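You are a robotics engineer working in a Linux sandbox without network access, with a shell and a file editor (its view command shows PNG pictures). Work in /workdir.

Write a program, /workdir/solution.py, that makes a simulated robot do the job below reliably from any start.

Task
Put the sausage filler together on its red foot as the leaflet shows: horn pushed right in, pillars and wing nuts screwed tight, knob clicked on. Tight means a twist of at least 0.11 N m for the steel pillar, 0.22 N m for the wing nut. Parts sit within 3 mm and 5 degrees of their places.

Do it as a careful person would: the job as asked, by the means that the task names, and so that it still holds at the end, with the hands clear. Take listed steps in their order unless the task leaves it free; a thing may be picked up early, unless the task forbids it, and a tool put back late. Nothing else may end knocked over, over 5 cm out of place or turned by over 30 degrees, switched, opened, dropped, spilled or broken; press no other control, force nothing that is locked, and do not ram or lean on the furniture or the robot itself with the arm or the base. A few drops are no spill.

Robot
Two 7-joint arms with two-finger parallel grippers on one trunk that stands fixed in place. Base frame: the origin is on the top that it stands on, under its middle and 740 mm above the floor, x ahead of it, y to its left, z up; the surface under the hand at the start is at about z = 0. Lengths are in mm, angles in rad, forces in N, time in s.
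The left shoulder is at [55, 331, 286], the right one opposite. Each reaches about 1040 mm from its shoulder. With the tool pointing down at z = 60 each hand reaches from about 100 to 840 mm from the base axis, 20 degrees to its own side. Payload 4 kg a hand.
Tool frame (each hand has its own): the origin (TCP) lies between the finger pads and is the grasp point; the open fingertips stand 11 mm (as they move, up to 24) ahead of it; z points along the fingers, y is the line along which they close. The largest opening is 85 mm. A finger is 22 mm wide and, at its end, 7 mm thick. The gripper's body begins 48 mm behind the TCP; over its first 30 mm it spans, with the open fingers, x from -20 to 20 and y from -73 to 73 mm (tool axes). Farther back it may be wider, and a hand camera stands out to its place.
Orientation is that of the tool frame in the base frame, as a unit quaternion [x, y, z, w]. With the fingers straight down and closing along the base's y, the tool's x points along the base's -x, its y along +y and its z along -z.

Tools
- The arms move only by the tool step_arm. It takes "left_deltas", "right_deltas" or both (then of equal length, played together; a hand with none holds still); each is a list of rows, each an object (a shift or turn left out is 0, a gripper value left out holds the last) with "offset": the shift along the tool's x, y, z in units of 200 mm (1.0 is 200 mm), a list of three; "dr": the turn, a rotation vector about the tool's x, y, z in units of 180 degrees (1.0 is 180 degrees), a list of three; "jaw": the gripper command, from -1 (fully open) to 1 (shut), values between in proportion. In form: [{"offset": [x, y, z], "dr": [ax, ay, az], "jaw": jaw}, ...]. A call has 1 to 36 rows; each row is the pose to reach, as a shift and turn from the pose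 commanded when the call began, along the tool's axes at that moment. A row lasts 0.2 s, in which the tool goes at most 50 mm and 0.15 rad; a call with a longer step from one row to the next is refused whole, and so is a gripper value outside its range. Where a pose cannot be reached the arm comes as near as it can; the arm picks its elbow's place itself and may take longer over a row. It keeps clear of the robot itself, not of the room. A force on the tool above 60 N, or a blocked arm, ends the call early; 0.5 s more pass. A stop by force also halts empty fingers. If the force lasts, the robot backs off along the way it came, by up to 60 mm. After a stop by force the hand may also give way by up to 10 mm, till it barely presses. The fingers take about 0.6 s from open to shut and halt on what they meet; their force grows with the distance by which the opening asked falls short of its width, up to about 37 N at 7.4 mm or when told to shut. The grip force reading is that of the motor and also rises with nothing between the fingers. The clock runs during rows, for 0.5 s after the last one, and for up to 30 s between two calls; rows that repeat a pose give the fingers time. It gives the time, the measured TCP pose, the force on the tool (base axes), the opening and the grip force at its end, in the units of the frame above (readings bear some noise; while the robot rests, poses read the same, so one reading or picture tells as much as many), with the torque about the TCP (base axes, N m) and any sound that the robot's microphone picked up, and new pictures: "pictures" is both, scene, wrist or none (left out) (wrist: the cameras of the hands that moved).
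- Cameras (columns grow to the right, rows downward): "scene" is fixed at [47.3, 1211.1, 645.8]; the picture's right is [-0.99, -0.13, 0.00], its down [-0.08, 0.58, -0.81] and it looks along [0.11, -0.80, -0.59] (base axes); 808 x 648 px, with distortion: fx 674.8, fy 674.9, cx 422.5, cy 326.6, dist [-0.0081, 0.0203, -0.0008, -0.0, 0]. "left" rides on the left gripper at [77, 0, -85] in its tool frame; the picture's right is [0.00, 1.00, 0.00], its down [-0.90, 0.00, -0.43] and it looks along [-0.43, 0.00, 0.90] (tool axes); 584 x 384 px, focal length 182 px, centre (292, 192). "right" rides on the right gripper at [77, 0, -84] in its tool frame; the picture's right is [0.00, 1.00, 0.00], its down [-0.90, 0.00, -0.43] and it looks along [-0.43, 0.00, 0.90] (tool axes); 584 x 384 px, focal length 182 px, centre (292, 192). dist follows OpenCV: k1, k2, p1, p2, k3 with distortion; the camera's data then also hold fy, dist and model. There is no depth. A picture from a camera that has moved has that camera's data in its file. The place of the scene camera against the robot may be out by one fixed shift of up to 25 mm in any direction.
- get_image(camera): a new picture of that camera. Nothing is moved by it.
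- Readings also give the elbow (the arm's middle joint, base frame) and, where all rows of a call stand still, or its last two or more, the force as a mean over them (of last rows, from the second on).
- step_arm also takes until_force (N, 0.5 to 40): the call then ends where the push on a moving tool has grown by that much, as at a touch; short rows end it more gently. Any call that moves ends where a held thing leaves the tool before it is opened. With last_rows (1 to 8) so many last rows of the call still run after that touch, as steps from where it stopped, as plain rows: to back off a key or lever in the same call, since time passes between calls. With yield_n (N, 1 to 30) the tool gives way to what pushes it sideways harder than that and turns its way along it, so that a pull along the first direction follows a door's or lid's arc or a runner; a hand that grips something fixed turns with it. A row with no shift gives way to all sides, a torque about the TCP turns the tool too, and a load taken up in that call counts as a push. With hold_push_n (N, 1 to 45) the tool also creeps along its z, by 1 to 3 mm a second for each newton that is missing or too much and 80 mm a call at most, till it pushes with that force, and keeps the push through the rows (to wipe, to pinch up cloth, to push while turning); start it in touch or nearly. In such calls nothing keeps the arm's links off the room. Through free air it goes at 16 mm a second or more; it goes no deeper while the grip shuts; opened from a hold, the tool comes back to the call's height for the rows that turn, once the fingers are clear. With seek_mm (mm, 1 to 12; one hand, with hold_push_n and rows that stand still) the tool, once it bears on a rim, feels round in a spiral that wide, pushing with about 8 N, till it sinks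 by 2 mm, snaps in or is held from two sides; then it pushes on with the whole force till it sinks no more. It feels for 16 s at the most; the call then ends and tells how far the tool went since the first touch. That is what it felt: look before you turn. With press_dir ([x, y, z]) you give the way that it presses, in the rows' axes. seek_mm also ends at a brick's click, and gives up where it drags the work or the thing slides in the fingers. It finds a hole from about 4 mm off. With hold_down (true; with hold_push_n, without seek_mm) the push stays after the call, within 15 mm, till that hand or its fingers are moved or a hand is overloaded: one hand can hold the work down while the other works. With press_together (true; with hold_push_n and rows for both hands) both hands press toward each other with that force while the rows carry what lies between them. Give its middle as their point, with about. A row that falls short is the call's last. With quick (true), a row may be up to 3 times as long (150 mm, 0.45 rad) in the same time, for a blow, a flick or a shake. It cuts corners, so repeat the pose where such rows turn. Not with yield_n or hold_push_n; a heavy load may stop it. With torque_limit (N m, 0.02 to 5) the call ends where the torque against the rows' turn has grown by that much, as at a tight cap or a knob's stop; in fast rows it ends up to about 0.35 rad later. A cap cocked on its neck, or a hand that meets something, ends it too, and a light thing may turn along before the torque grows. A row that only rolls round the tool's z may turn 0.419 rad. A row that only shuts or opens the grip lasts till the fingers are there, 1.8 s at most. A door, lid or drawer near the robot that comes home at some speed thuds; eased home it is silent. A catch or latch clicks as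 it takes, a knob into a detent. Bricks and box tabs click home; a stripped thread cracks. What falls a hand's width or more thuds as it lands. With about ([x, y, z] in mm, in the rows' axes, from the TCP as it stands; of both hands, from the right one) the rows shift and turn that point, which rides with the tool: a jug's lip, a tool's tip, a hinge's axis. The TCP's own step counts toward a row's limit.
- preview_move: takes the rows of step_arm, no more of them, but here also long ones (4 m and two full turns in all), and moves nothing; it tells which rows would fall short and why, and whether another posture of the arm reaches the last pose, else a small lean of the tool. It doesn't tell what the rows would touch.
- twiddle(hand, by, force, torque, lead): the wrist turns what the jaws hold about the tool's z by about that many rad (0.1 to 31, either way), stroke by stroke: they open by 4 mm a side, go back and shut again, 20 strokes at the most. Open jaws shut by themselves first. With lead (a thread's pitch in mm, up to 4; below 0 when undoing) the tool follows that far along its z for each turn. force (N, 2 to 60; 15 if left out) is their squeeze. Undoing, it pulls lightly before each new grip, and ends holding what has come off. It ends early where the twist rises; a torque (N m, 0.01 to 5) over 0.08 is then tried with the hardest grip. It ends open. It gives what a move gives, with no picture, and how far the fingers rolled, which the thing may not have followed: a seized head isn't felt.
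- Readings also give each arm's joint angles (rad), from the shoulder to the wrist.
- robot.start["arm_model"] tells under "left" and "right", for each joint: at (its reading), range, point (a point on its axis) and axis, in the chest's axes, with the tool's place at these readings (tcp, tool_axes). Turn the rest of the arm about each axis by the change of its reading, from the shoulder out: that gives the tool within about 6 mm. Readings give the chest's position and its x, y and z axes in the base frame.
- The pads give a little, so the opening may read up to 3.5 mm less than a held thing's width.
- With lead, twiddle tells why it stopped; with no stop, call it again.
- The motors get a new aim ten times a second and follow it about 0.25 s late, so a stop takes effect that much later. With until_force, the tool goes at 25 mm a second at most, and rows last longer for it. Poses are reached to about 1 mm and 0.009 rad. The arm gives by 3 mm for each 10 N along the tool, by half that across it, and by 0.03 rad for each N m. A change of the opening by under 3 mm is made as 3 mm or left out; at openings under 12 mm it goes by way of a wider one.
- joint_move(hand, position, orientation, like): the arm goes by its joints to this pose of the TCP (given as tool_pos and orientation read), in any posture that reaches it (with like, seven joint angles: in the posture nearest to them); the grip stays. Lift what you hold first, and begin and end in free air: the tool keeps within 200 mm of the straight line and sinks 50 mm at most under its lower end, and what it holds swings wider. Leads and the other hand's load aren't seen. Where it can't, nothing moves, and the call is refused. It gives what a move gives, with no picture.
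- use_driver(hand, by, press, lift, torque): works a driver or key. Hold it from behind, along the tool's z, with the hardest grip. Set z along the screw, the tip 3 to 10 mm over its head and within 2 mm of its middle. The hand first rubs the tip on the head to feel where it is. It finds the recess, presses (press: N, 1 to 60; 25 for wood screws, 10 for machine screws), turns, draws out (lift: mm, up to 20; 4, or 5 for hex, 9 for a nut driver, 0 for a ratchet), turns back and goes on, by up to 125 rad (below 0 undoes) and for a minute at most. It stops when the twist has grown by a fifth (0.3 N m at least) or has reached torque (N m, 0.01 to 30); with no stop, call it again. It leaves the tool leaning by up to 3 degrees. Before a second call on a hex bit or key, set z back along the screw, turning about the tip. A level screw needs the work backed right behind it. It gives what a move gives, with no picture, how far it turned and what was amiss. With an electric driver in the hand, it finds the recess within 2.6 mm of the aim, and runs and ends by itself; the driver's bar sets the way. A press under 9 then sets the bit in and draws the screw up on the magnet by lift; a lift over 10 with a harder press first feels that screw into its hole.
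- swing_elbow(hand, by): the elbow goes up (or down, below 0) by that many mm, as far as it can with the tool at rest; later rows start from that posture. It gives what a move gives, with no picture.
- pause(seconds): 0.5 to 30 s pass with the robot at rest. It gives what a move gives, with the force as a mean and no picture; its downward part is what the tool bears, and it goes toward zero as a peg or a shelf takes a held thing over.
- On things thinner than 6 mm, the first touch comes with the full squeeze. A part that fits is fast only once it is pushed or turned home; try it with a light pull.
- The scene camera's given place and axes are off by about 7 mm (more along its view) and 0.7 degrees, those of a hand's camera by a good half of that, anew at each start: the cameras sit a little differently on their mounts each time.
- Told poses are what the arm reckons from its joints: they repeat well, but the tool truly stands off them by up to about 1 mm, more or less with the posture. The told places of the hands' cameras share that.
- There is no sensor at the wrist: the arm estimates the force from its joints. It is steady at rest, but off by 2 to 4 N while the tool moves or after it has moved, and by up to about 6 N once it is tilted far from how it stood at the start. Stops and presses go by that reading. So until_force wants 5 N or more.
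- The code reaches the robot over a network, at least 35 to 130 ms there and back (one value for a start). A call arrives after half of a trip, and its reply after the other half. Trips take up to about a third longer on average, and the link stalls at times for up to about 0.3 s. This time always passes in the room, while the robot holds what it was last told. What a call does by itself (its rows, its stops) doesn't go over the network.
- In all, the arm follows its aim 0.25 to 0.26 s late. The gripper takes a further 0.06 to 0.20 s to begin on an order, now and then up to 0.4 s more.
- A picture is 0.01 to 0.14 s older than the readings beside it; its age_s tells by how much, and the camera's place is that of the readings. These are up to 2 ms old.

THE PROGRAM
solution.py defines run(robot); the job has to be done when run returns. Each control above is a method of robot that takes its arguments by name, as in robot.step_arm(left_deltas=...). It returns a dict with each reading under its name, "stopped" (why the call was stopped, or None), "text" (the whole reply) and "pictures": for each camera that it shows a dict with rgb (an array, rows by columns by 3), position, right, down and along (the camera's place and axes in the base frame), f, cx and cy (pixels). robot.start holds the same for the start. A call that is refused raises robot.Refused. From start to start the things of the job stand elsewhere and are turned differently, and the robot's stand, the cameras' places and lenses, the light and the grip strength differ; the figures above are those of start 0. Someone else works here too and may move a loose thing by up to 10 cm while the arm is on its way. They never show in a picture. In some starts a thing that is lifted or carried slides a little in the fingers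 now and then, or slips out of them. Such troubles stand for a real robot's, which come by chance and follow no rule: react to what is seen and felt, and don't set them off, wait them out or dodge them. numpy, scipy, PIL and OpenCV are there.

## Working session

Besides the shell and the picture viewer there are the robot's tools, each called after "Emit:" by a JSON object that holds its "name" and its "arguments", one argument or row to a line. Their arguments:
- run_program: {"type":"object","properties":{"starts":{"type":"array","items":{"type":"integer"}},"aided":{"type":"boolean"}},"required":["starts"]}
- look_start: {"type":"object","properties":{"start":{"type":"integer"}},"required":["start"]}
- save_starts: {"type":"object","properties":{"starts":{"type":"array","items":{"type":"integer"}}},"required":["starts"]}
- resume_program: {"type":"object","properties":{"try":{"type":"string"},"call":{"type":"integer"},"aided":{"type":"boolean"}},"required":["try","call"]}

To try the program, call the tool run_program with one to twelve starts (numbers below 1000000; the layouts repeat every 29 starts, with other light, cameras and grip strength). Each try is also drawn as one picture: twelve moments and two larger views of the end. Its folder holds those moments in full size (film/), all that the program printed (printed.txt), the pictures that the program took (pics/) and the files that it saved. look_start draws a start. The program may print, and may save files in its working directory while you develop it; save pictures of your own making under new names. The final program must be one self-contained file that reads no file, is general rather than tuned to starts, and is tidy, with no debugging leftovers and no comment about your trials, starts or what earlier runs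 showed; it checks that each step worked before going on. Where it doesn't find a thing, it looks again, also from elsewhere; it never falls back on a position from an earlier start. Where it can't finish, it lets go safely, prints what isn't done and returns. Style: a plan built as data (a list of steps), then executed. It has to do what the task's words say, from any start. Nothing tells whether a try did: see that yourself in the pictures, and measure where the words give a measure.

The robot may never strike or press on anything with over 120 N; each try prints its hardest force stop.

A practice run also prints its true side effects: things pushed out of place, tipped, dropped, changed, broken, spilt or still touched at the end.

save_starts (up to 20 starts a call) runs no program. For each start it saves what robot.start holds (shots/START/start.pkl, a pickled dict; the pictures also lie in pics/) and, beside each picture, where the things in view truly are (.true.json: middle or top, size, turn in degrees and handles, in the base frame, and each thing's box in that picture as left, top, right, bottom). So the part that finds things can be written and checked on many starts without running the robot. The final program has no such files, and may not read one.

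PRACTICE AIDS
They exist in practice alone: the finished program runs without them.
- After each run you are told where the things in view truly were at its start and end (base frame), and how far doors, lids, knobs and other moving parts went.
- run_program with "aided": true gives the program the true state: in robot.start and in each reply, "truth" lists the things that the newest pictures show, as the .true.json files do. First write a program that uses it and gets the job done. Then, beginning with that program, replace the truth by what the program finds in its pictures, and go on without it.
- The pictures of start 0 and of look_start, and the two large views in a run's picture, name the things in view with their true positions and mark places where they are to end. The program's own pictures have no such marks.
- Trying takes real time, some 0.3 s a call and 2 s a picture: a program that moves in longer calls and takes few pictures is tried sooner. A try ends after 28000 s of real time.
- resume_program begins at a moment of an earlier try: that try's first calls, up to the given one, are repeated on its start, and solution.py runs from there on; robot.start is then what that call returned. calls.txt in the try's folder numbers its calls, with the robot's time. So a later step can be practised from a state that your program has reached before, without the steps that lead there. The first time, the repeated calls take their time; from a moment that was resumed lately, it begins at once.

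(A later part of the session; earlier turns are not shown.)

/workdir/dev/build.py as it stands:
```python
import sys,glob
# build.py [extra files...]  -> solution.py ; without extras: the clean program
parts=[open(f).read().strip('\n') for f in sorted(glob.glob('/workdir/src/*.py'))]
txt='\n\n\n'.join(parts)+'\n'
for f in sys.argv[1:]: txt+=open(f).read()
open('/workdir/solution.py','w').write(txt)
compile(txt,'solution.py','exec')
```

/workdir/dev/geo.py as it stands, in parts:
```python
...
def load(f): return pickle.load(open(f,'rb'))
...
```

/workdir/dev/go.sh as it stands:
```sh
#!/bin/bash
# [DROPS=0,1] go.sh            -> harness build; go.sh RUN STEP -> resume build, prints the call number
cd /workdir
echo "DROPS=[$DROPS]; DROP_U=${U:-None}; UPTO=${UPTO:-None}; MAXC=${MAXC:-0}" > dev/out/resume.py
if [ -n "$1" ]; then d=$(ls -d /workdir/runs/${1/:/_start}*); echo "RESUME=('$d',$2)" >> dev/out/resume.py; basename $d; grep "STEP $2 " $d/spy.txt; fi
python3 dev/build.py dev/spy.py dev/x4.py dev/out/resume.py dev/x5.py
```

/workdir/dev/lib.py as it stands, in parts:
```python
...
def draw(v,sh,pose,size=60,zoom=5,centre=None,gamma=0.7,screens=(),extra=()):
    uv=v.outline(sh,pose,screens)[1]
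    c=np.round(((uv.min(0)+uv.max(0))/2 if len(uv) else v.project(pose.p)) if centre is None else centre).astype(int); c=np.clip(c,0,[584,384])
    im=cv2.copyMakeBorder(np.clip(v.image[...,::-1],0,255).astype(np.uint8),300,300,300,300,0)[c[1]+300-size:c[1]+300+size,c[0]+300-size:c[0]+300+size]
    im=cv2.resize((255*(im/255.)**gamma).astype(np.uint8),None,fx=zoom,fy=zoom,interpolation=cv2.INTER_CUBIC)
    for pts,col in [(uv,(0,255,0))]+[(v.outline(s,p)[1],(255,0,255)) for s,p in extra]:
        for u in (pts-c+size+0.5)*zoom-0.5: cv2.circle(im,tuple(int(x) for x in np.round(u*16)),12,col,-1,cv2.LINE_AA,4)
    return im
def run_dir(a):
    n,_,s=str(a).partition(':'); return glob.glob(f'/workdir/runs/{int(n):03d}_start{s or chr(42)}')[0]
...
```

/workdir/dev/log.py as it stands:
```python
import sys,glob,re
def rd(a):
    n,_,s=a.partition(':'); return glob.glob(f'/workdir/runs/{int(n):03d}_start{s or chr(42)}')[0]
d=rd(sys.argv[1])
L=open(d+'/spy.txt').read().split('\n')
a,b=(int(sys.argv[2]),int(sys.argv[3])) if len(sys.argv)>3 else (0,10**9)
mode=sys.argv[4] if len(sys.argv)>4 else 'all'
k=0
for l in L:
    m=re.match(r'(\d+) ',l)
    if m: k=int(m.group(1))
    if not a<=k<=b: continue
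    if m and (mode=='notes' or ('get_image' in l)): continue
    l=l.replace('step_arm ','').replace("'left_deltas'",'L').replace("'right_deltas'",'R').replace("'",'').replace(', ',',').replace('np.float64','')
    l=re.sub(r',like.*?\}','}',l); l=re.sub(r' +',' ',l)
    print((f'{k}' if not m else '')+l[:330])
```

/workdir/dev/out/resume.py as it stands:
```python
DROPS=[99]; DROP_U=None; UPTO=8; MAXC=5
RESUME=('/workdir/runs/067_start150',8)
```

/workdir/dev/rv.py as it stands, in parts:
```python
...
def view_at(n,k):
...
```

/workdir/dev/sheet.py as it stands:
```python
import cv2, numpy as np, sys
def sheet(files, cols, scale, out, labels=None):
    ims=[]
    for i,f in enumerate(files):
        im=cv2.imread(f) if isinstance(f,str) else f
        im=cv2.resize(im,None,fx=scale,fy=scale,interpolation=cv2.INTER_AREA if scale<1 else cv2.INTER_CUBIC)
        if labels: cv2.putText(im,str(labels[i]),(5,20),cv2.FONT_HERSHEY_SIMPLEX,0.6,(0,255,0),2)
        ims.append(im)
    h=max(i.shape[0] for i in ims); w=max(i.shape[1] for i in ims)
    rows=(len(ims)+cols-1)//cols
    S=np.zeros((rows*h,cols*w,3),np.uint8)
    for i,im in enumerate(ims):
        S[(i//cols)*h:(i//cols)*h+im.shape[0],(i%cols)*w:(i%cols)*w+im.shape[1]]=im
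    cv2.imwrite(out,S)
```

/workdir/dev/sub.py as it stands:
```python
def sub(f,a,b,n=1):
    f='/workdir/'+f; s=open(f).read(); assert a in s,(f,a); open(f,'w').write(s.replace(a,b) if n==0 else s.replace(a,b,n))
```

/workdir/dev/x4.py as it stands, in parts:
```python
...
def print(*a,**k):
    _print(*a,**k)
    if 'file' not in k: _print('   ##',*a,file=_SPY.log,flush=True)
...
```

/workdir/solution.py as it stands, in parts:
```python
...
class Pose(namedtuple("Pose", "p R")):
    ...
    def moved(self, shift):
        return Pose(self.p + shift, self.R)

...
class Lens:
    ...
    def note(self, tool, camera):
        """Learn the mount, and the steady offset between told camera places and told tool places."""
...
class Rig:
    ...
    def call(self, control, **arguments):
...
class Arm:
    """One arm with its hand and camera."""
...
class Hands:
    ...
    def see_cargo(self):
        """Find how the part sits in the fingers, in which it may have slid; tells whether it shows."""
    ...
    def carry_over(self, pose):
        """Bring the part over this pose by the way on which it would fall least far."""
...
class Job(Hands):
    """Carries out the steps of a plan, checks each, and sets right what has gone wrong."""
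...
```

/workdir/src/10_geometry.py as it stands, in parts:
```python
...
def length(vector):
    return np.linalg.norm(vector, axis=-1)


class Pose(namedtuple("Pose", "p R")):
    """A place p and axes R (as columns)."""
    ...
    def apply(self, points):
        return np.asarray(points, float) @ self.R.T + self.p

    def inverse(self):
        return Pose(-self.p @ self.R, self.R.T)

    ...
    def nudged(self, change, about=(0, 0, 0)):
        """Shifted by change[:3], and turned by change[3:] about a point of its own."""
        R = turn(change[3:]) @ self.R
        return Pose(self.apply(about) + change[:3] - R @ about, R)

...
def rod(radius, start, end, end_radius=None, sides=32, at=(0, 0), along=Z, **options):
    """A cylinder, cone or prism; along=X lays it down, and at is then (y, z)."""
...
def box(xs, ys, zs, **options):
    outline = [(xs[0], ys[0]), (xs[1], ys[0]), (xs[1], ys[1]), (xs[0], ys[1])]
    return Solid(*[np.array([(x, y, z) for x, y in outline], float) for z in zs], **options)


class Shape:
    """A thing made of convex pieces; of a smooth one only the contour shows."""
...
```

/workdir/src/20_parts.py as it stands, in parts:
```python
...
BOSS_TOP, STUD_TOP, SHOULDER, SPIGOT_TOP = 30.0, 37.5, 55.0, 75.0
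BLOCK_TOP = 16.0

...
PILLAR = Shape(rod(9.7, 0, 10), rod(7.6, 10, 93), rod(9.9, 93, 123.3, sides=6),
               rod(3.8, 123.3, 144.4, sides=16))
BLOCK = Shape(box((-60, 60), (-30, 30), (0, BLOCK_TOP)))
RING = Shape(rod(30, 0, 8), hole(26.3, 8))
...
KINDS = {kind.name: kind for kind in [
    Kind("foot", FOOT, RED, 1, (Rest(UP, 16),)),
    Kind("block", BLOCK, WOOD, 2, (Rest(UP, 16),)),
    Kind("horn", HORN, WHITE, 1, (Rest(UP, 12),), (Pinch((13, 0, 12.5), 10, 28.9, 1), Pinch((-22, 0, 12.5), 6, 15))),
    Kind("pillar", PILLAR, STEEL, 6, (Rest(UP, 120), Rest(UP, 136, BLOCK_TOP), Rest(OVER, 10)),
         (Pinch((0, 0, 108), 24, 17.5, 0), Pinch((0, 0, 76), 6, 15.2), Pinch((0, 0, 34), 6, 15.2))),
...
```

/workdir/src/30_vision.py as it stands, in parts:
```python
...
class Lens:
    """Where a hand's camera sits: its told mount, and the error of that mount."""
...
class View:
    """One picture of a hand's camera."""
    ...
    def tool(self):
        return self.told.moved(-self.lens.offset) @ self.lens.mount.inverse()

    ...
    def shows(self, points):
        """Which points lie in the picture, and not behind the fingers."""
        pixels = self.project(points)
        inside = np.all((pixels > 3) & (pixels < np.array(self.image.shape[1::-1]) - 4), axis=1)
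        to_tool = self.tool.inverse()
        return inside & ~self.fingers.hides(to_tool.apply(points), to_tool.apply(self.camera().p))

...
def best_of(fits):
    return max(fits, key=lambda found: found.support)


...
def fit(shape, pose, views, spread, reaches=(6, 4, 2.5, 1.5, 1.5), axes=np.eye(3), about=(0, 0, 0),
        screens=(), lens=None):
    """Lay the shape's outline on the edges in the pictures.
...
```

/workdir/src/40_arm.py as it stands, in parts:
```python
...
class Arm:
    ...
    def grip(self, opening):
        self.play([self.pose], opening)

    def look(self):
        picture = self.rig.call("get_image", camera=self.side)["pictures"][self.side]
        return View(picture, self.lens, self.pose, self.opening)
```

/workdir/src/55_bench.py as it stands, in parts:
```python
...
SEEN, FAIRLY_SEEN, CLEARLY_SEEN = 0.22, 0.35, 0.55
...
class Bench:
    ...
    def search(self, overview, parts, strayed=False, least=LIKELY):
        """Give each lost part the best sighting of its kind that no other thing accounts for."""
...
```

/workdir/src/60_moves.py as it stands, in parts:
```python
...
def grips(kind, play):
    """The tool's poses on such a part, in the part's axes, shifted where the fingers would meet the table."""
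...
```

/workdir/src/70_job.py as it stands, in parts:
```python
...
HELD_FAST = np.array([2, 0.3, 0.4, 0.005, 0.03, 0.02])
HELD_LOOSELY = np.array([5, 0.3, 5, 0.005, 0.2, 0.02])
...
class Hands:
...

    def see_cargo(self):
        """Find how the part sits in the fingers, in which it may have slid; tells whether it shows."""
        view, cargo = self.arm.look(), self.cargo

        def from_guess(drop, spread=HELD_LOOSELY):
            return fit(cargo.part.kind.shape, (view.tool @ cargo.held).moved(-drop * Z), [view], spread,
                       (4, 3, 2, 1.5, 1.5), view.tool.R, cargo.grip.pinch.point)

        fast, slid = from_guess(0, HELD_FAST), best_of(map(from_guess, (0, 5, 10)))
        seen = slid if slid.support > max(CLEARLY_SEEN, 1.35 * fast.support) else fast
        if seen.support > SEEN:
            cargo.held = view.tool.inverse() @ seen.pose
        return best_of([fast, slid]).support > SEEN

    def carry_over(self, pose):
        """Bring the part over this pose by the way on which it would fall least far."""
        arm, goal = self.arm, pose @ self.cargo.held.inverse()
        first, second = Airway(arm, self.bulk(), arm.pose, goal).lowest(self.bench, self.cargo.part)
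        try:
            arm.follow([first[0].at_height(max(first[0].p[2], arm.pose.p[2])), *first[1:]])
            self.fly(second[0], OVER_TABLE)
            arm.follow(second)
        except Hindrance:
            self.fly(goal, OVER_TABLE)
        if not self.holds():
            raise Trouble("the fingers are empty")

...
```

View /workdir/dev/out/a.png

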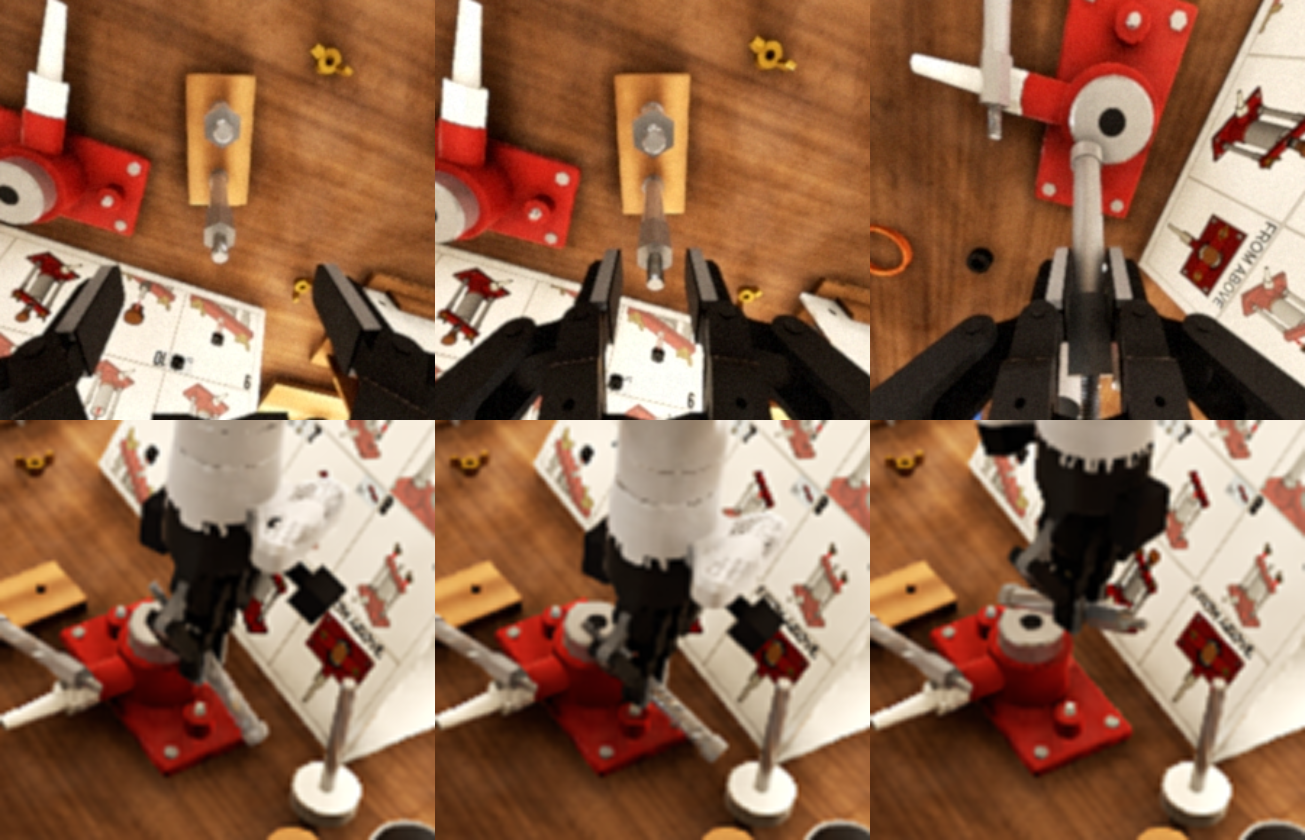

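```bash
cd /workdir; MAXC=6 UPTO=1 dev/go.sh; python3 - <<'E'
s=open('/workdir/solution.py').read()
s+='''
_ins8=Job.insert
def _i8(self,step,seat):
    if step.kind=='pillar':
        self.carry_over(seat.moved(step.entry*Z)); self.see_cargo(); self.rig.call('get_image',camera='scene'); raise RuntimeError('test end')
    _ins8(self,step,seat)
Job.insert=_i8
_fo8=Arm.follow
def _f8(self,stops):
    note('follow',[tuple(s.p.round().tolist())+(round(np.degrees(s.yaw)),) for s in stops]); return _fo8(self,stops)
Arm.follow=_f8
'''
open('/workdir/solution.py','w').write(s)
E
```

```text
(no output)
```

Emit:
{"name": "run_program", "arguments": {
  "starts": [300],
  "aided": true
}}

```text
start 300: the program crashed; ended at 340 s after 162 calls; force stops 0; side effects: wj pillar1 is still touched; picture: runs/071_start300/film.png
truly, at the start (base frame, mm): orange seal ring middle [114.0, 178.0, 4.0], turned 49.0 degrees; steel barrel middle [332.0, 91.0, 45.0], turned 12.0 degrees; white piston middle [179.0, 349.0, 66.0], turned -65.0 degrees; red crossbar middle [87.0, 702.0, 7.0], turned 36.0 degrees; rubber buffer middle [220.0, 194.0, 7.0], turned 174.0 degrees; white filling horn middle [312.0, 611.0, 13.0], turned -87.0 degrees; steel pillar middle [199.0, 507.0, 88.0], turned -71.0 degrees; steel pillar middle [255.0, 526.0, 88.0], turned -71.0 degrees; wing nut middle [128.0, 581.0, 11.0], turned 80.0 degrees; wing nut middle [354.0, 674.0, 11.0], turned -16.0 degrees; wooden push knob middle [298.0, 163.0, 17.0], turned 178.0 degrees; white back panel middle [332.0, 825.0, 112.0], turned 90.0 degrees; clear front panel middle [372.0, 825.0, 112.0], turned 90.0 degrees; notched end panel middle [412.0, 825.0, 112.0], turned 90.0 degrees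; notched end panel middle [452.0, 825.0, 112.0], turned 90.0 degrees; panel rack middle [390.0, 825.0, 21.0], turned 90.0 degrees
truly, at the end (base frame, mm): orange seal ring middle [114.0, 178.0, 4.0], turned 49.0 degrees; steel barrel middle [332.0, 91.0, 45.0], turned 12.0 degrees; white piston middle [359.0, 210.0, 66.0], turned -155.0 degrees; red crossbar middle [87.0, 702.0, 7.0], turned 36.0 degrees; rubber buffer middle [220.0, 194.0, 7.0], turned 174.0 degrees; white filling horn middle [220.0, 370.0, 32.0], turned -90.0 degrees; steel pillar middle [199.0, 507.0, 88.0], turned -71.0 degrees; steel pillar middle [309.0, 308.0, 142.0], turned 90.0 degrees; wing nut middle [128.0, 581.0, 11.0], turned 80.0 degrees; wing nut middle [354.0, 674.0, 11.0], turned -16.0 degrees; wooden push knob middle [298.0, 163.0, 17.0], turned 178.0 degrees; sausage filler leaflet middle [497.0, 435.0, 133.0], turned -93.0 degrees; pillar block middle [227.0, 516.0, 13.0], turned 19.0 degrees; blue link middle [302.0, 3.0, 8.0], turned -87.0 degrees; green resistor block middle [364.0, 4.0, 11.0], turned -87.0 degrees; blue link middle [240.0, 5.0, 8.0], turned -94.0 degrees
horn: done
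Traceback (most recent call last):
  File "solution.py", line 1945, in run
    _run(_SPY)
    ~~~~^^^^^^
  File "solution.py", line 1814, in run
    job.do(left[0])
    ~~~~~~^^^^^^^^^
  File "solution.py", line 1998, in <lambda>
    Job.do=lambda self,step: _do6(self,step) if [i for i,s in enumerate(PLAN) if s is step][0]<=UPTO else None
                             ~~~~^^^^^^^^^^^
  File "solution.py", line 1954, in _d5
    try: _do5(self,step)
         ~~~~^^^^^^^^^^^
  File "solution.py", line 1913, in _d
    _do(self,step)
    ~~~^^^^^^^^^^^
  File "solution.py", line 1757, in do
    if self.carry_out(step):
       ~~~~~~~~~~~~~~^^^^^^
  File "solution.py", line 2004, in _c7
    return _cy7(self,step)
  File "solution.py", line 1965, in _cy5
    return _cy(self,step)
  File "solution.py", line 1734, in carry_out
    self.insert(step, seat)
    ~~~~~~~~~~~^^^^^^^^^^^^
  File "solution.py", line 2010, in _i8
    self.carry_over(seat.moved(step.entry*Z)); self.see_cargo(); self.rig.call('get_image',camera='scene'); raise RuntimeError('test end')
                                                                                                            ^^^^^^^^^^^^^^^^^^^^^^^^^^^^^^
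RuntimeError: test end
```

```bash
cd /workdir; python3 dev/log.py 071:300 118 170 | cut -c1-900 | tail -62; awk '$1>158 && $1<172' runs/070_start300/calls.txt
```

```text
128 276.3 {L: 9,until_force: 9} p=[350.1,549.0,32.1] F=[-0.3,0.3,0.4] T=[-0.13,-0.1,0.02] w=40.9 g=0.0 q=-0.85,0.76,0.01,1.87,-0.35,0.85,-0.43 
128 # feel False short [0.17 0.08 0.06] 
129 277.0 {L: 1} p=[349.3,548.0,28.2] F=[0.3,0.5,-0.3] T=[-0.18,-0.06,0.0] w=40.9 g=0.1 q=-0.86,0.77,0.01,1.87,-0.35,0.84,-0.42 
130 278.0 {L: 1} p=[350.0,549.2,28.6] F=[0.2,0.4,0.3] T=[-0.21,-0.18,-0.06] w=28.8 g=39.4 q=-0.86,0.77,0.01,1.87,-0.35,0.84,-0.42 
130 # > insert 
130 # > carry_over 
130 # follow [(350.0,549.0,54.0,-90),(359.0,545.0,54.0,-92),(359.0,545.0,54.0,-92),(351.0,514.0,54.0,-95),(351.0,514.0,62.0,-95),(362.0,496.0,62.0,-98),(362.0,496.0,110.0,-98),(350.0,468.0,110.0,-102),(350.0,468.0,112.0,-102),(335.0,441.0,112.0,-105),(335.0,441.0,113.0,-105),(313.0,432.0,113.0,-105)]
131 282.6 {L: 12} p=[314.3,431.0,112.4] F=[-0.2,-1.4,-0.5] T=[0.25,-0.05,-0.04] w=28.8 g=38.7 q=-0.70,0.46,-0.07,2.11,-0.27,0.90,-0.47 
132 283.4 {L: 1} p=[313.2,430.7,131.4] F=[-0.5,-0.6,-1.4] T=[0.17,-0.22,0.13] w=28.8 g=38.8 q=-0.70,0.42,-0.07,2.09,-0.26,0.96,-0.48 
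133 285.9 joint_move {hand: left} p=[312.8,431.8,129.1] F=[0.4,-0.3,-0.8] T=[0.05,0.22,-0.04] w=28.8 g=38.7 q=-0.31,0.47,-0.00,1.99,0.08,1.06,0.13 
133 # follow [(313.0,432.0,113.0,-173),(291.0,423.0,113.0,-173),(291.0,423.0,113.0,-173),(271.0,408.0,113.0,-175),(271.0,408.0,112.0,-175),(250.0,394.0,112.0,-177),(250.0,394.0,112.0,-177),(231.0,376.0,112.0,180),(231.0,376.0,93.0,180),(207.0,370.0,93.0,180),(207.0,370.0,89.0,180),(207.0,370.0,89.0,180)]
134 288.3 {L: 9} p=[207.5,370.1,89.1] F=[-0.2,1.2,-1.7] T=[-0.06,-0.06,0.22] w=28.8 g=38.9 q=-0.19,0.41,-0.05,2.40,0.11,0.73,0.04 
135 289.8 {L: 5,until_force: 9} p=[207.3,369.7,68.0] F=[0.1,0.3,-1.3] T=[-0.02,-0.04,0.11] w=28.8 g=38.7 q=-0.18,0.48,-0.04,2.42,0.13,0.64,0.03 
135 # feel False short [-0.09 -0.13 0.04] [187.68 369.85 39.52]
136 290.6 {L: 1} p=[207.8,370.0,64.4] F=[0.0,0.4,-0.4] T=[-0.08,-0.06,0.08] w=28.8 g=38.2 q=-0.18,0.49,-0.04,2.42,0.13,0.62,0.02 
136 # > see_cargo 
137 # fit horn n=1 sup=0.46 moved [ 0.29 0.18 -0.65] err [-0.72 0.06 -1.17] yaw -0.5/-90.0 tilt 1.0/90 z0 [36.0,61.0]
137 # fit horn n=1 sup=0.47 moved [-0.67 0.22 -1.28] err [-1.69 0.1 -1.81] yaw -0.5/-90.0 tilt 0.8/90 z0 [36.0,61.0]
137 # fit horn n=1 sup=0.47 moved [-0.81 0.23 3.64] err [-1.82 0.11 -1.89] yaw -0.6/-90.0 tilt 0.8/90 z0 [36.0,61.0]
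137 # fit horn n=1 sup=0.23 moved [8.38 0.05 8.98] err [ 7.37 -0.07 -1.55] yaw -0.6/-90.0 tilt 2.5/90 z0 [36.0,61.0]
138 291.5 {L: 1} p=[207.1,369.7,58.1] F=[0.5,0.4,0.1] T=[-0.14,-0.01,0.14] w=28.8 g=39.0 q=-0.18,0.53,-0.04,2.41,0.13,0.62,0.02 
139 292.3 {L: 1} p=[207.5,369.8,54.2] F=[0.2,0.4,-0.7] T=[-0.13,0.0,0.17] w=28.8 g=39.1 q=-0.17,0.54,-0.03,2.42,0.13,0.60,0.01 
140 293.0 {L: 1} p=[207.2,369.9,50.3] F=[-0.3,0.6,-0.2] T=[-0.12,-0.04,0.13] w=28.8 g=38.6 q=-0.17,0.56,-0.03,2.42,0.14,0.58,0.01 
141 297.4 {L: 19,until_force: 8} p=[240.0,369.1,50.0] F=[-7.9,2.0,0.2] T=[-0.16,-0.37,0.1] w=28.8 g=38.1 q=-0.17,0.58,-0.04,2.31,0.12,0.67,0.02 
141 # feel False short [-4.36 -0.51 -0.3 ] [220.27 369.18 21.27]
141 # > let_go 
142 298.8 {L: 1} p=[240.0,369.1,50.0] F=[-1.2,0.5,-0.4] T=[-0.18,-0.41,0.09] w=41.6 g=0.1 q=-0.17,0.58,-0.04,2.31,0.12,0.66,0.02 
142 # > shows_in_place 
143 299.5 {L: 1} p=[244.6,368.6,81.1] F=[0.4,0.7,-1.7] T=[-0.12,0.07,0.02] w=41.6 g=0.0 q=-0.17,0.48,-0.05,2.29,0.10,0.78,0.03 
144 300.7 {L: 1} p=[244.5,369.1,80.3] F=[-0.4,0.3,-1.9] T=[0.0,0.02,0.1] w=84.8 g=0.1 q=-0.17,0.49,-0.05,2.29,0.10,0.78,0.03 
145 # fit horn n=1 sup=0.60 moved [ 0.83 -0.35 -0.97] err [ 2.56 -0.55 1.03] yaw 0.3/-90.0 tilt 2.6/93 z0 [17.0,47.0]
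145 ## horn: done
145 # =========== STEP 1 pillar at spy call 145
145 # > take pillar left tilt 0 fits True [256.21 525.62 16. ]->[310.57 307.57 30. ]
146 303.8 {L: 6} p=[244.7,370.2,321.4] F=[-0.7,0.2,-0.8] T=[-0.14,-0.15,0.08] w=84.8 g=0.0 q=-0.20,0.03,-0.06,1.87,0.05,1.65,0.13 
147 312.6 joint_move {hand: left} p=[256.3,525.2,318.3] F=[1.0,1.2,-1.6] T=[-0.27,0.14,0.06] w=84.8 g=0.0 q=-0.73,-0.07,0.06,1.89,0.00,1.32,-2.70 
148 314.9 joint_move {hand: left} p=[256.9,525.6,189.0] F=[0.7,1.0,-0.4] T=[-0.17,0.03,0.06] w=84.8 g=0.0 q=-0.72,0.10,0.07,2.19,-0.01,0.86,-2.68 
149 # confirm pillar n=1 sup=0.39 moved [-0.15 1.08 0. ] err [0.39 0.43 0.2 ] yaw 4.5/-71.0 tilt 0.0/0 z0 [16.0,161.0]
149 # confirm pillar n=1 sup=0.33 moved [-0.78 0.46 0. ] err [0.43 0.07 0.2 ] yaw 19.8/-71.0 tilt 0.0/0 z0 [16.0,161.0]
150 316.8 {L: 1} p=[255.1,525.5,188.9] F=[0.3,0.1,-0.8] T=[-0.04,-0.08,0.12] w=30.4 g=0.1 q=-0.72,0.09,0.07,2.20,-0.01,0.85,-2.68 
151 318.1 {L: 4,until_force: 9} p=[255.4,525.7,172.7] F=[-1.4,0.6,0.7] T=[-0.23,-0.28,0.23] w=30.4 g=0.0 q=-0.71,0.13,0.08,2.23,-0.00,0.79,-2.69 
151 # feel False short [-0.03 -0.37 -0.25] 
152 318.9 {L: 1} p=[254.9,527.3,169.4] F=[-0.4,0.5,0.1] T=[-0.11,-0.13,0.26] w=30.4 g=0.0 q=-0.73,0.14,0.08,2.23,-0.02,0.79,-2.67 
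153 # confirm pillar n=1 sup=0.42 moved [-0.34 -0.38 0. ] err [0.05 0.05 0.2 ] yaw -7.0/-71.0 tilt 0.0/0 z0 [16.0,161.0]
153 # confirm pillar n=1 sup=0.35 moved [-0.16 -0.3 0. ] err [ 0.27 -0.23 0.2 ] yaw 19.0/-71.0 tilt 0.0/0 z0 [16.0,161.0]
154 321.9 {L: 9,until_force: 9} p=[255.6,525.6,127.5] F=[-1.6,1.0,-1.2] T=[-0.21,-0.37,0.13] w=30.4 g=0.0 q=-0.72,0.23,0.08,2.30,-0.03,0.61,-2.64 
154 # feel False short [ 0.33 -0.17 -0.45] 
155 322.7 {L: 1} p=[255.3,525.7,124.1] F=[-1.5,0.8,-1.6] T=[-0.09,-0.29,0.15] w=30.4 g=0.0 q=-0.77,0.24,0.03,2.31,-0.01,0.59,-2.67 
156 323.8 {L: 1} p=[255.2,525.9,124.1] F=[-1.5,0.6,-1.6] T=[-0.05,-0.25,0.17] w=16.7 g=38.7 q=-0.76,0.24,0.03,2.31,-0.01,0.59,-2.67 
156 # > carry_over 
156 # follow [(255.0,526.0,139.0,19),(255.0,526.0,139.0,19),(255.0,526.0,139.0,19),(258.0,504.0,139.0,15),(258.0,504.0,139.0,15),(268.0,492.0,139.0,12),(268.0,492.0,139.0,12),(277.0,479.0,139.0,8)]
157 326.4 {L: 4} p=[277.8,478.6,138.5] F=[0.3,-0.4,-3.4] T=[-0.02,0.2,0.21] w=16.7 g=38.8 q=-0.63,0.18,-0.04,2.32,0.02,0.64,-2.71 
158 327.1 {L: 1} p=[278.0,478.9,151.2] F=[1.2,1.1,-3.7] T=[-0.22,0.22,0.09] w=16.7 g=39.2 q=-0.63,0.15,-0.03,2.29,0.01,0.70,-2.70 
159 335.4 joint_move {hand: left} p=[278.2,478.9,148.9] F=[-0.9,1.2,-2.3] T=[-0.05,-0.1,0.04] w=16.7 g=39.1 q=-0.65,0.16,-0.05,2.30,0.02,0.69,-0.10 
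159 # follow [(277.0,479.0,139.0,-141),(276.0,460.0,139.0,-144),(276.0,460.0,153.0,-144),(283.0,446.0,153.0,-147),(283.0,446.0,161.0,-147),(290.0,433.0,161.0,-151),(290.0,433.0,178.0,-151),(295.0,419.0,178.0,-154),(295.0,419.0,196.0,-154),(300.0,405.0,196.0,-158),(300.0,405.0,198.0,-158),(304.0,390.0,198.0,-161),(304.0,390.0,198.0,
160 340.1 {L: 20} p=[309.9,308.0,177.9] F=[-0.3,0.3,-1.3] T=[-0.05,0.04,0.18] w=16.7 g=39.0 q=-0.21,0.07,-0.31,2.27,0.03,0.81,-0.12 
160 # > see_cargo 
161 # fit pillar n=1 sup=0.49 moved [ 0.1 0.11 -0.02] err [ 0.61 -0.11 -0.06] yaw 179.9/90.0 tilt 0.3/0 z0 [70.0,214.0]
161 # fit pillar n=1 sup=0.50 moved [-0.26 0.12 -0.71] err [ 0.24 -0.1 -0.75] yaw 179.9/90.0 tilt 0.2/0 z0 [70.0,214.0]
161 # fit pillar n=1 sup=0.41 moved [ 0.27 0.15 -0.47] err [ 0.77 -0.07 -5.51] yaw 179.8/90.0 tilt 0.7/0 z0 [70.0,214.0]
161 # fit pillar n=1 sup=0.36 moved [ 0.48 0.28 -0.64] err [ 0.99 0.07 -10.68] yaw 180.0/90.0 tilt 0.6/0 z0 [70.0,214.0]
162
159 337.8 s step_arm
160 337.9 s get_image
161 340.8 s step_arm
162 341.7 s step_arm
163 342.8 s step_arm
164 345.8 s step_arm
165 346.6 s step_arm
166 349.6 s joint_move
167 354.0 s step_arm
168 354.9 s step_arm
169 355.7 s step_arm
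170 355.7 s get_image
171 356.6 s step_arm
```

```bash
cd /workdir; python3 dev/build.py; cat dev/lib.py dev/rv.py; cd runs/070_start300; python3 - <<'E'
import cv2,numpy as np,glob
f=sorted(glob.glob('film/*'))
b=[cv2.resize(cv2.imread(f[k])[130:270,250:410],(430,376),interpolation=cv2.INTER_CUBIC) for k in (0,4,11)]
ks=[int(x[5:].split('_')[0]) for x in glob.glob('pics/*_left.png')]; ks=sorted(k for k in ks if 620<k<830); print(ks)
a=[cv2.resize(cv2.imread(f'pics/{k}_left.png'),(430,283)) for k in (623,637,646,652,657,671)]
cv2.imwrite('/workdir/dev/out/a.png',np.vstack([np.hstack(b),np.hstack(a[:3]),np.hstack(a[3:])]))
E
```

```text
import sys,os,glob,pickle,json
exec(''.join(open(f).read()+'\n' for f in sorted(glob.glob('/workdir/src/*.py'))))
from sheet import sheet
np.set_printoptions(precision=2,suppress=True,linewidth=200)
def draw(v,sh,pose,size=60,zoom=5,centre=None,gamma=0.7,screens=(),extra=()):
    uv=v.outline(sh,pose,screens)[1]
    c=np.round(((uv.min(0)+uv.max(0))/2 if len(uv) else v.project(pose.p)) if centre is None else centre).astype(int); c=np.clip(c,0,[584,384])
    im=cv2.copyMakeBorder(np.clip(v.image[...,::-1],0,255).astype(np.uint8),300,300,300,300,0)[c[1]+300-size:c[1]+300+size,c[0]+300-size:c[0]+300+size]
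    im=cv2.resize((255*(im/255.)**gamma).astype(np.uint8),None,fx=zoom,fy=zoom,interpolation=cv2.INTER_CUBIC)
    for pts,col in [(uv,(0,255,0))]+[(v.outline(s,p)[1],(255,0,255)) for s,p in extra]:
        for u in (pts-c+size+0.5)*zoom-0.5: cv2.circle(im,tuple(int(x) for x in np.round(u*16)),12,col,-1,cv2.LINE_AA,4)
    return im
def run_dir(a):
    n,_,s=str(a).partition(':'); return glob.glob(f'/workdir/runs/{int(n):03d}_start{s or chr(42)}')[0]
def reply(n,k): return pickle.load(open(f'{run_dir(n)}/r{k:04d}.pkl','rb'))
def crop(n,k,box=(192,100,392,280),zoom=3,gamma=0.7):
    p=list(reply(n,k)['pictures'].values())[0]; im=p['rgb'][box[1]:box[3],box[0]:box[2],::-1]
    im=cv2.resize((255*(im/255.)**gamma).astype(np.uint8),None,fx=zoom,fy=zoom,interpolation=cv2.INTER_CUBIC)
    cv2.putText(im,str(k),(5,20),0,0.6,(0,255,0),2); return im
from lib import *
NAME={'pillar block':'block','white filling horn':'horn','steel pillar':'pillar','orange seal ring':'ring','steel barrel':'barrel','white piston':'piston','red crossbar':'crossbar','wing nut':'nut','rubber buffer':'buffer','wooden push knob':'knob'}
import re
def view_at(n,k):
    d=run_dir(n); r=reply(n,k); side,p=list(r['pictures'].items())[0]
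    st=pickle.load(open(sorted(glob.glob(d+'/state*.pkl'))[-1],'rb')); e,s=st['lens'][side=='right']
    lens=Lens(); lens.error=e
    for t,c in s: lens.note(Pose(*t),Pose(*c))
    w=85
    for l in open(d+'/spy.txt'):
        m=re.match(r'(\d+) .* w=([\d.]+)',l)
        if m and int(m.group(1))<k: w=float(m.group(2))
    cam=Pose(np.array(p['position'],float),Rotation.from_matrix(np.c_[p['right'],p['down'],p['along']]).as_matrix())
    return View(p,lens,cam.moved(-lens.offset)@lens.mount.inverse(),w),r.get('truth')
def true_pose(T,name,near=None):
    ts=[t for t in T if NAME.get(t['name'])==name]; t=ts[0] if near is None else min(ts,key=lambda t:length(np.subtract(t['centre'][:2],near)))
    yaw=np.radians(t['yaw']+90*(name in('horn','pillar'))); sh=KINDS[name].shape; p=upright(0,0,0,yaw)
    return p.moved(t['centre']-p.apply(sh.middle))
[623, 625, 627, 629, 633, 637, 646, 652, 657, 659, 661, 664, 667, 671, 682, 688, 692, 701, 703, 705, 707, 712, 716, 725, 727, 729, 731, 735, 740, 749, 751, 753, 755, 757, 761, 771, 777, 781, 791, 797, 801, 812]
```

View /workdir/dev/out/a.png

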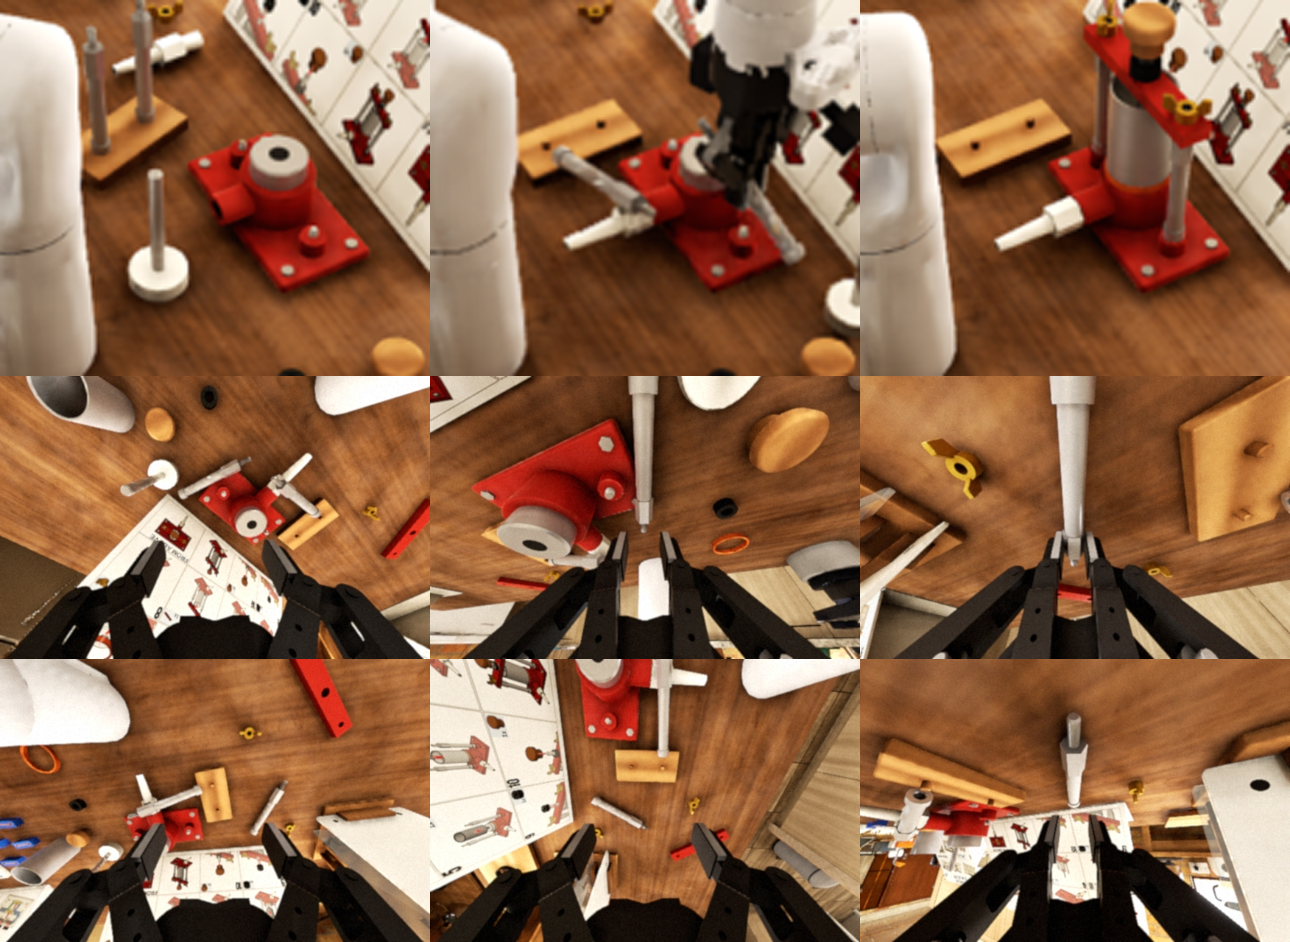

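```bash
cd /workdir/dev; cat > uv.py <<'E'
from lib import *
def png_view(run,k,w,state):
    f=glob.glob(f'{run_dir(run)}/pics/{k:03d}_[lr]*.png')[0]; side='right' if 'right' in f.split('/')[-1] else 'left'
    p=json.load(open(f[:-3]+'json')); p['rgb']=cv2.imread(f)[...,::-1]
    e,s=pickle.load(open(state,'rb'))['lens'][side=='right']; lens=Lens(); lens.error=e
    for t,c in s: lens.note(Pose(*t),Pose(*c))
    cam=Pose(np.array(p['position'],float),Rotation.from_matrix(np.c_[p['right'],p['down'],p['along']]).as_matrix())
    return View(p,lens,cam.moved(-lens.offset)@lens.mount.inverse(),w)
E
cat > t3.py <<'E'
from uv import *
from rv import view_at
S=run_dir('071:300')+'/state1.pkl'
kind=KINDS['pillar']; g=[g for g in grips(kind,12) if g.tilt==0 and g.pinch is kind.pinches[0]][0]
held=g.tool.inverse(); print(held.p)
ims=[]
for name,v in (('bad',png_view('070:300',200,16.7,S)),('good',view_at('071:300',161)[0])):
  out=[]
  for swing in np.arange(-0.75,0.8,0.15):
    for drop in (0,6):
      guess=(v.tool@held.nudged(np.r_[0,0,0,swing*Y],np.array(g.pinch.point,float))).moved(-drop*Z)
      f=fit(PILLAR,guess,[v],HELD_LOOSELY,(4,3,2,1.5,1.5),v.tool.R,g.pinch.point); h=v.tool.inverse()@f.pose
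      print(name,round(swing,2),drop,round(f.support,2),'swing',np.arctan2(h.R[0,2],-h.R[2,2]).round(2),h.apply(g.pinch.point)); out.append(f)
  f=fit(PILLAR,v.tool@held,[v],HELD_FAST,(4,3,2,1.5,1.5),v.tool.R,g.pinch.point); print('fast',f.support)
  ims.append(draw(v,PILLAR,best_of(out).pose,100,3))
cv2.imwrite('out/a.png',np.hstack(ims))
E
python3 t3.py
```

```text
[  0.     0.   107.95]
bad -0.75 0 0.24 swing 0.64 [ 3.73 -0.05  1.24]
bad -0.75 6 0.23 swing 0.71 [ 2.36 -0.05  7.74]
bad -0.6 0 0.17 swing 0.64 [ 1.91  0.12 -1.09]
bad -0.6 6 0.2 swing 0.59 [ 3.27 -0.04  3.17]
bad -0.45 0 0.19 swing 0.4 [ 5.04 -0.06 -2.73]
bad -0.45 6 0.16 swing 0.37 [ 2.55 -0.04  4.77]
bad -0.3 0 0.2 swing 0.15 [ 4.93  0.23 -0.4 ]
bad -0.3 6 0.25 swing 0.16 [10.28  0.07  0.48]
bad -0.15 0 0.29 swing 0.04 [10.71 -0.05 -6.12]
bad -0.15 6 0.3 swing 0.01 [10.98 -0.05 -1.11]
bad 0.0 0 0.32 swing -0.08 [  9.37  -0.08 -10.3 ]
bad 0.0 6 0.33 swing -0.08 [10.89 -0.08  0.86]
bad 0.15 0 0.31 swing -0.14 [ 8.25 -0.08 -8.54]
bad 0.15 6 0.35 swing -0.14 [10.03 -0.1  -0.75]
bad 0.3 0 0.37 swing -0.28 [ 4.32 -0.12 -3.44]
bad 0.3 6 0.36 swing -0.29 [ 6.69 -0.09 -0.89]
bad 0.45 0 0.38 swing -0.44 [-1.76 -0.07  0.34]
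bad 0.45 6 0.35 swing -0.42 [ 1.05 -0.11  5.41]
bad 0.6 0 0.29 swing -0.69 [-5.19 -0.12  4.38]
bad 0.6 6 0.31 swing -0.68 [-3.91 -0.06 10.48]
bad 0.75 0 0.23 swing -0.81 [-4.25 -0.22  4.91]
bad 0.75 6 0.24 swing -0.8 [-3.77 -0.19 10.41]
fast 0.20658627232048546
good -0.75 0 0.2 swing 0.7 [1.93 0.01 1.73]
good -0.75 6 0.19 swing 0.67 [ 3.23 -0.02  7.02]
good -0.6 0 0.22 swing 0.61 [ 0.07  0.13 -2.23]
good -0.6 6 0.16 swing 0.6 [ 1.96 -0.03  3.9 ]
good -0.45 0 0.27 swing 0.34 [ 6.31 -0.23  0.43]
good -0.45 6 0.26 swing 0.34 [ 6.71 -0.26  4.61]
good -0.3 0 0.28 swing 0.19 [ 2.32 -0.11  1.09]
good -0.3 6 0.32 swing 0.22 [ 7.29 -0.06  1.84]
good -0.15 0 0.38 swing 0.08 [ 1.8   0.01 -0.47]
good -0.15 6 0.34 swing 0.09 [ 1.07 -0.02  4.34]
good 0.0 0 0.49 swing -0.0 [-0.6  -0.02  1.13]
good 0.0 6 0.41 swing 0.0 [ 0.16 -0.06  6.23]
good 0.15 0 0.39 swing -0.17 [-2.45  0.08  1.34]
good 0.15 6 0.4 swing -0.15 [-1.67  0.03  5.17]
good 0.3 0 0.27 swing -0.26 [-1.45  0.1   2.46]
good 0.3 6 0.24 swing -0.27 [-0.26  0.1   6.84]
good 0.45 0 0.18 swing -0.51 [-5.26  0.33  5.24]
good 0.45 6 0.18 swing -0.48 [-2.55  0.2   7.94]
good 0.6 0 0.15 swing -0.6 [-3.75  0.21  3.46]
good 0.6 6 0.18 swing -0.57 [-2.72  0.45 10.22]
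good 0.75 0 0.17 swing -0.77 [-1.4   0.12 -1.27]
good 0.75 6 0.14 swing -0.76 [-0.07  0.28  9.89]
fast 0.4912564600611156
```

```bash
cd /workdir/dev; cat > t4.py <<'E'
import glob,re,collections,numpy as np
rows=collections.defaultdict(list)
for d in sorted(glob.glob('/workdir/runs/0[5-7]*')):
    if int(d.split('/')[-1][:3])<54: continue
    try: L=open(d+'/spy.txt').read().split('\n')
    except: continue
    for i,l in enumerate(L):
        if '> see_cargo' in l:
            F=[x for x in L[i+1:i+7] if '# fit' in x][:4]
            if len(F)<4: continue
            kind=F[0].split()[2]; sup=[float(re.search(r'sup=([\d.]+)',x).group(1)) for x in F]
            def err(x):
                m=re.search(r'err \[([^\]]*)\]',x); return np.round(np.array(m.group(1).split(),float),1).tolist() if m else None
            k=1+int(np.argmax(sup[1:]))
            rows[kind].append((sup[0],sup[k],d.split('/')[-1],L[i+1].split()[0],err(F[0]),err(F[k]),re.search(r'tilt (\S+)',F[0]).group(1) if 'tilt' in F[0] else ''))
for k,R in rows.items():
    a=np.array([r[:2] for r in R]); print(k,len(R),'fast pct',np.percentile(a[:,0],[0,5,25,50,100]).round(2))
    for r in R:
        if r[0]<0.3 or r[1]>1.3*r[0]: print('   ',r)
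E
python3 t4.py
```

```text
buffer 21 fast pct [0.19 0.22 0.34 0.37 0.5 ]
    (0.27, 0.4, '064_start110', '557', [-1.6, 0.1, -0.0], [-0.8, -2.4, -5.1], '0.6/1')
    (0.37, 0.5, '065_start113', '685', [-0.3, -0.0, 0.1], [1.6, 3.4, -5.3], '0.2/0')
    (0.22, 0.39, '066_start126', '722', [1.7, 3.8, 6.1], [-0.7, -0.4, -0.8], '90.2/0')
    (0.19, 0.19, '066_start126', '815', [-6.1, 0.4, -4.5], [-7.1, 0.4, -2.8], '0.3/82')
    (0.28, 0.39, '067_start141', '885', [0.2, 0.3, -0.2], [-0.4, 2.7, -5.2], '0.6/0')
horn 28 fast pct [0.23 0.45 0.55 0.62 0.72]
    (0.23, 0.27, '065_start115', '247', [-29.5, 0.3, -3.1], [-36.7, 0.3, -13.5], '1.9/85')
pillar 50 fast pct [0.2  0.43 0.52 0.57 0.74]
    (0.2, 0.23, '065_start115', '564', [3.2, 4.0, -4.1], [3.2, 3.9, -7.3], '1.4/2')
ring 25 fast pct [0.19 0.25 0.44 0.51 0.67]
    (0.19, 0.45, '061_start100', '254', [-0.5, -1.9, -0.7], [1.6, -4.0, -4.3], '1.6/0')
    (0.36, 0.51, '061_start99', '217', [0.4, -0.1, -0.3], [-0.5, -2.0, -4.2], '0.7/0')
    (0.24, 0.56, '062_start132', '297', [-0.3, -0.6, 3.3], [0.1, -0.0, -1.6], '1.1/6')
    (0.28, 0.3, '063_start109', '180', [0.2, 0.2, -1.8], [0.2, 0.5, -1.6], '2.5/8')
    (0.3, 0.41, '066_start126', '272', [0.9, -0.6, 1.2], [0.7, 0.9, -1.0], '3.4/5')
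barrel 22 fast pct [0.28 0.47 0.57 0.6  0.72]
    (0.28, 0.5, '066_start147', '277', [-0.0, 0.5, 6.6], [-0.0, 1.1, -0.2], '1.3/0')
piston 22 fast pct [0.38 0.39 0.48 0.5  0.67]
    (0.42, 0.57, '062_start104', '325', [0.4, -0.4, 0.3], [-0.5, 3.2, 7.1], '1.0/0')
    (0.38, 0.52, '064_start110', '283', [-0.4, -0.3, -0.7], [-1.4, 3.5, 5.9], '0.2/0')
    (0.44, 0.58, '071_start300', '96', [0.2, 0.2, 0.1], [1.8, -5.9, 3.7], '0.8/0')
crossbar 21 fast pct [0.25 0.52 0.61 0.7  0.78]
    (0.25, 0.56, '064_start110', '308', [-0.7, -2.0, 7.5], [-0.9, 0.0, -2.6], '0.2/0')
nut 50 fast pct [0.26 0.31 0.43 0.49 0.67]
    (0.33, 0.43, '061_start100', '505', [1.1, -0.8, -1.0], [1.0, 0.0, 0.3], '0.3/0')
    (0.26, 0.3, '063_start106', '478', [-0.4, 0.0, 0.8], [2.4, 1.7, -3.0], '90.0/125')
    (0.38, 0.5, '063_start106', '497', [-0.8, -1.6, 1.8], [0.6, 0.8, 0.6], '1.4/35')
    (0.28, 0.29, '065_start113', '574', [-0.3, -0.0, -0.6], [-0.3, 0.7, -2.5], '0.4/0')
knob 26 fast pct [0.42 0.46 0.56 0.64 0.74]
    (0.42, 0.66, '067_start150', '1188', [0.8, 0.9, -5.2], [0.6, -4.8, -2.7], '65.9/67')
```

```bash
cd /workdir; cat > dev/p.py <<'E'
from sub import sub
sub('src/20_parts.py','''BLOCK_TOP = 16.0''','''BLOCK_TOP, PIN_TOP = 16.0, 26.0''')
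sub('src/20_parts.py','''BLOCK = Shape(box((-60, 60), (-30, 30), (0, BLOCK_TOP)))''','''BLOCK = Shape(box((-60, 60), (-30, 30), (0, BLOCK_TOP)),
              *[rod(3.8, BLOCK_TOP, PIN_TOP, at=(x, 0), sides=8, outlined=False) for x in (-30, 30)])''')
s=open('src/70_job.py').read()
a=s.index('    def see_cargo'); b=s.index('    def carry_over')
s=s[:a]+'''    def see_cargo(self):
        """Find how the part sits in the fingers, where it may have slid or, if long, swung; tells whether it shows."""
        view, cargo = self.arm.look(), self.cargo
        shape, pinched = cargo.part.kind.shape, np.array(cargo.grip.pinch.point, float)

        def from_guess(drop, swing, spread=HELD_LOOSELY):
            guess = (view.tool @ cargo.held.nudged(np.r_[0 * Y, swing * Y], pinched)).moved(-drop * Z)
            return fit(shape, guess, [view], spread, (4, 3, 2, 1.5, 1.5), view.tool.R, pinched)

        swings = (-0.5, -0.25, 0.25, 0.5) if length(pinched) > 80 else ()
        fast = from_guess(0, 0, HELD_FAST)
        loose = best_of([from_guess(drop, 0) for drop in (0, 5, 10)] + [from_guess(0, swing) for swing in swings])
        seen = loose if loose.support > max(FAIRLY_SEEN, 1.65 * fast.support) else fast
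        if seen.support > SEEN:
            cargo.held = view.tool.inverse() @ seen.pose
        return seen.support > SEEN

'''+s[b:]
open('src/70_job.py','w').write(s)
E
PYTHONPATH=dev python3 dev/p.py; python3 dev/build.py; cd runs/070_start300; python3 - <<'E'
import cv2,numpy as np,glob
def im(k):
    x=cv2.resize(cv2.imread(f'pics/{k}_left.png'),(430,283)); cv2.putText(x,str(k),(5,20),0,0.7,(0,255,0),2); return x
a=[im(k) for k in (682,688,692,701,712,716,725,735,740,749,757,761)]
cv2.imwrite('/workdir/dev/out/a.png',np.vstack([np.hstack(a[k:k+3]) for k in range(0,12,3)]))
E
awk '$1>634 && $1<692' calls.txt | awk '{printf "%s:%s:%.1f ", $1,substr($4,1,1),$2-p; p=$2}'
```

```text
635:g:1454.7 636:s:2.5 637:s:0.8 638:s:1.2 639:s:3.0 640:s:1.2 641:s:1.0 642:s:1.1 643:j:4.1 644:g:0.0 645:j:5.1 646:g:0.0 647:j:5.4 648:g:0.1 649:j:5.0 650:g:0.1 651:s:23.0 652:j:5.9 653:j:2.1 654:g:0.0 655:s:1.6 656:s:4.6 657:s:0.8 658:g:0.1 659:s:2.7 660:s:0.7 661:s:1.2 662:s:3.6 663:s:1.2 664:s:1.4 665:s:1.5 666:j:8.5 667:g:0.0 668:j:5.1 669:g:0.1 670:j:5.4 671:g:0.0 672:j:5.2 673:g:0.0 674:s:29.4 675:j:2.0 676:j:1.7 677:g:0.1 678:s:1.5 679:s:5.4 680:s:0.7 681:g:0.1 682:s:2.6 683:s:0.7 684:s:1.2 685:s:2.2 686:s:1.2 687:s:1.4 688:s:1.3 689:j:12.9 690:g:0.0 691:j:5.1 
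```

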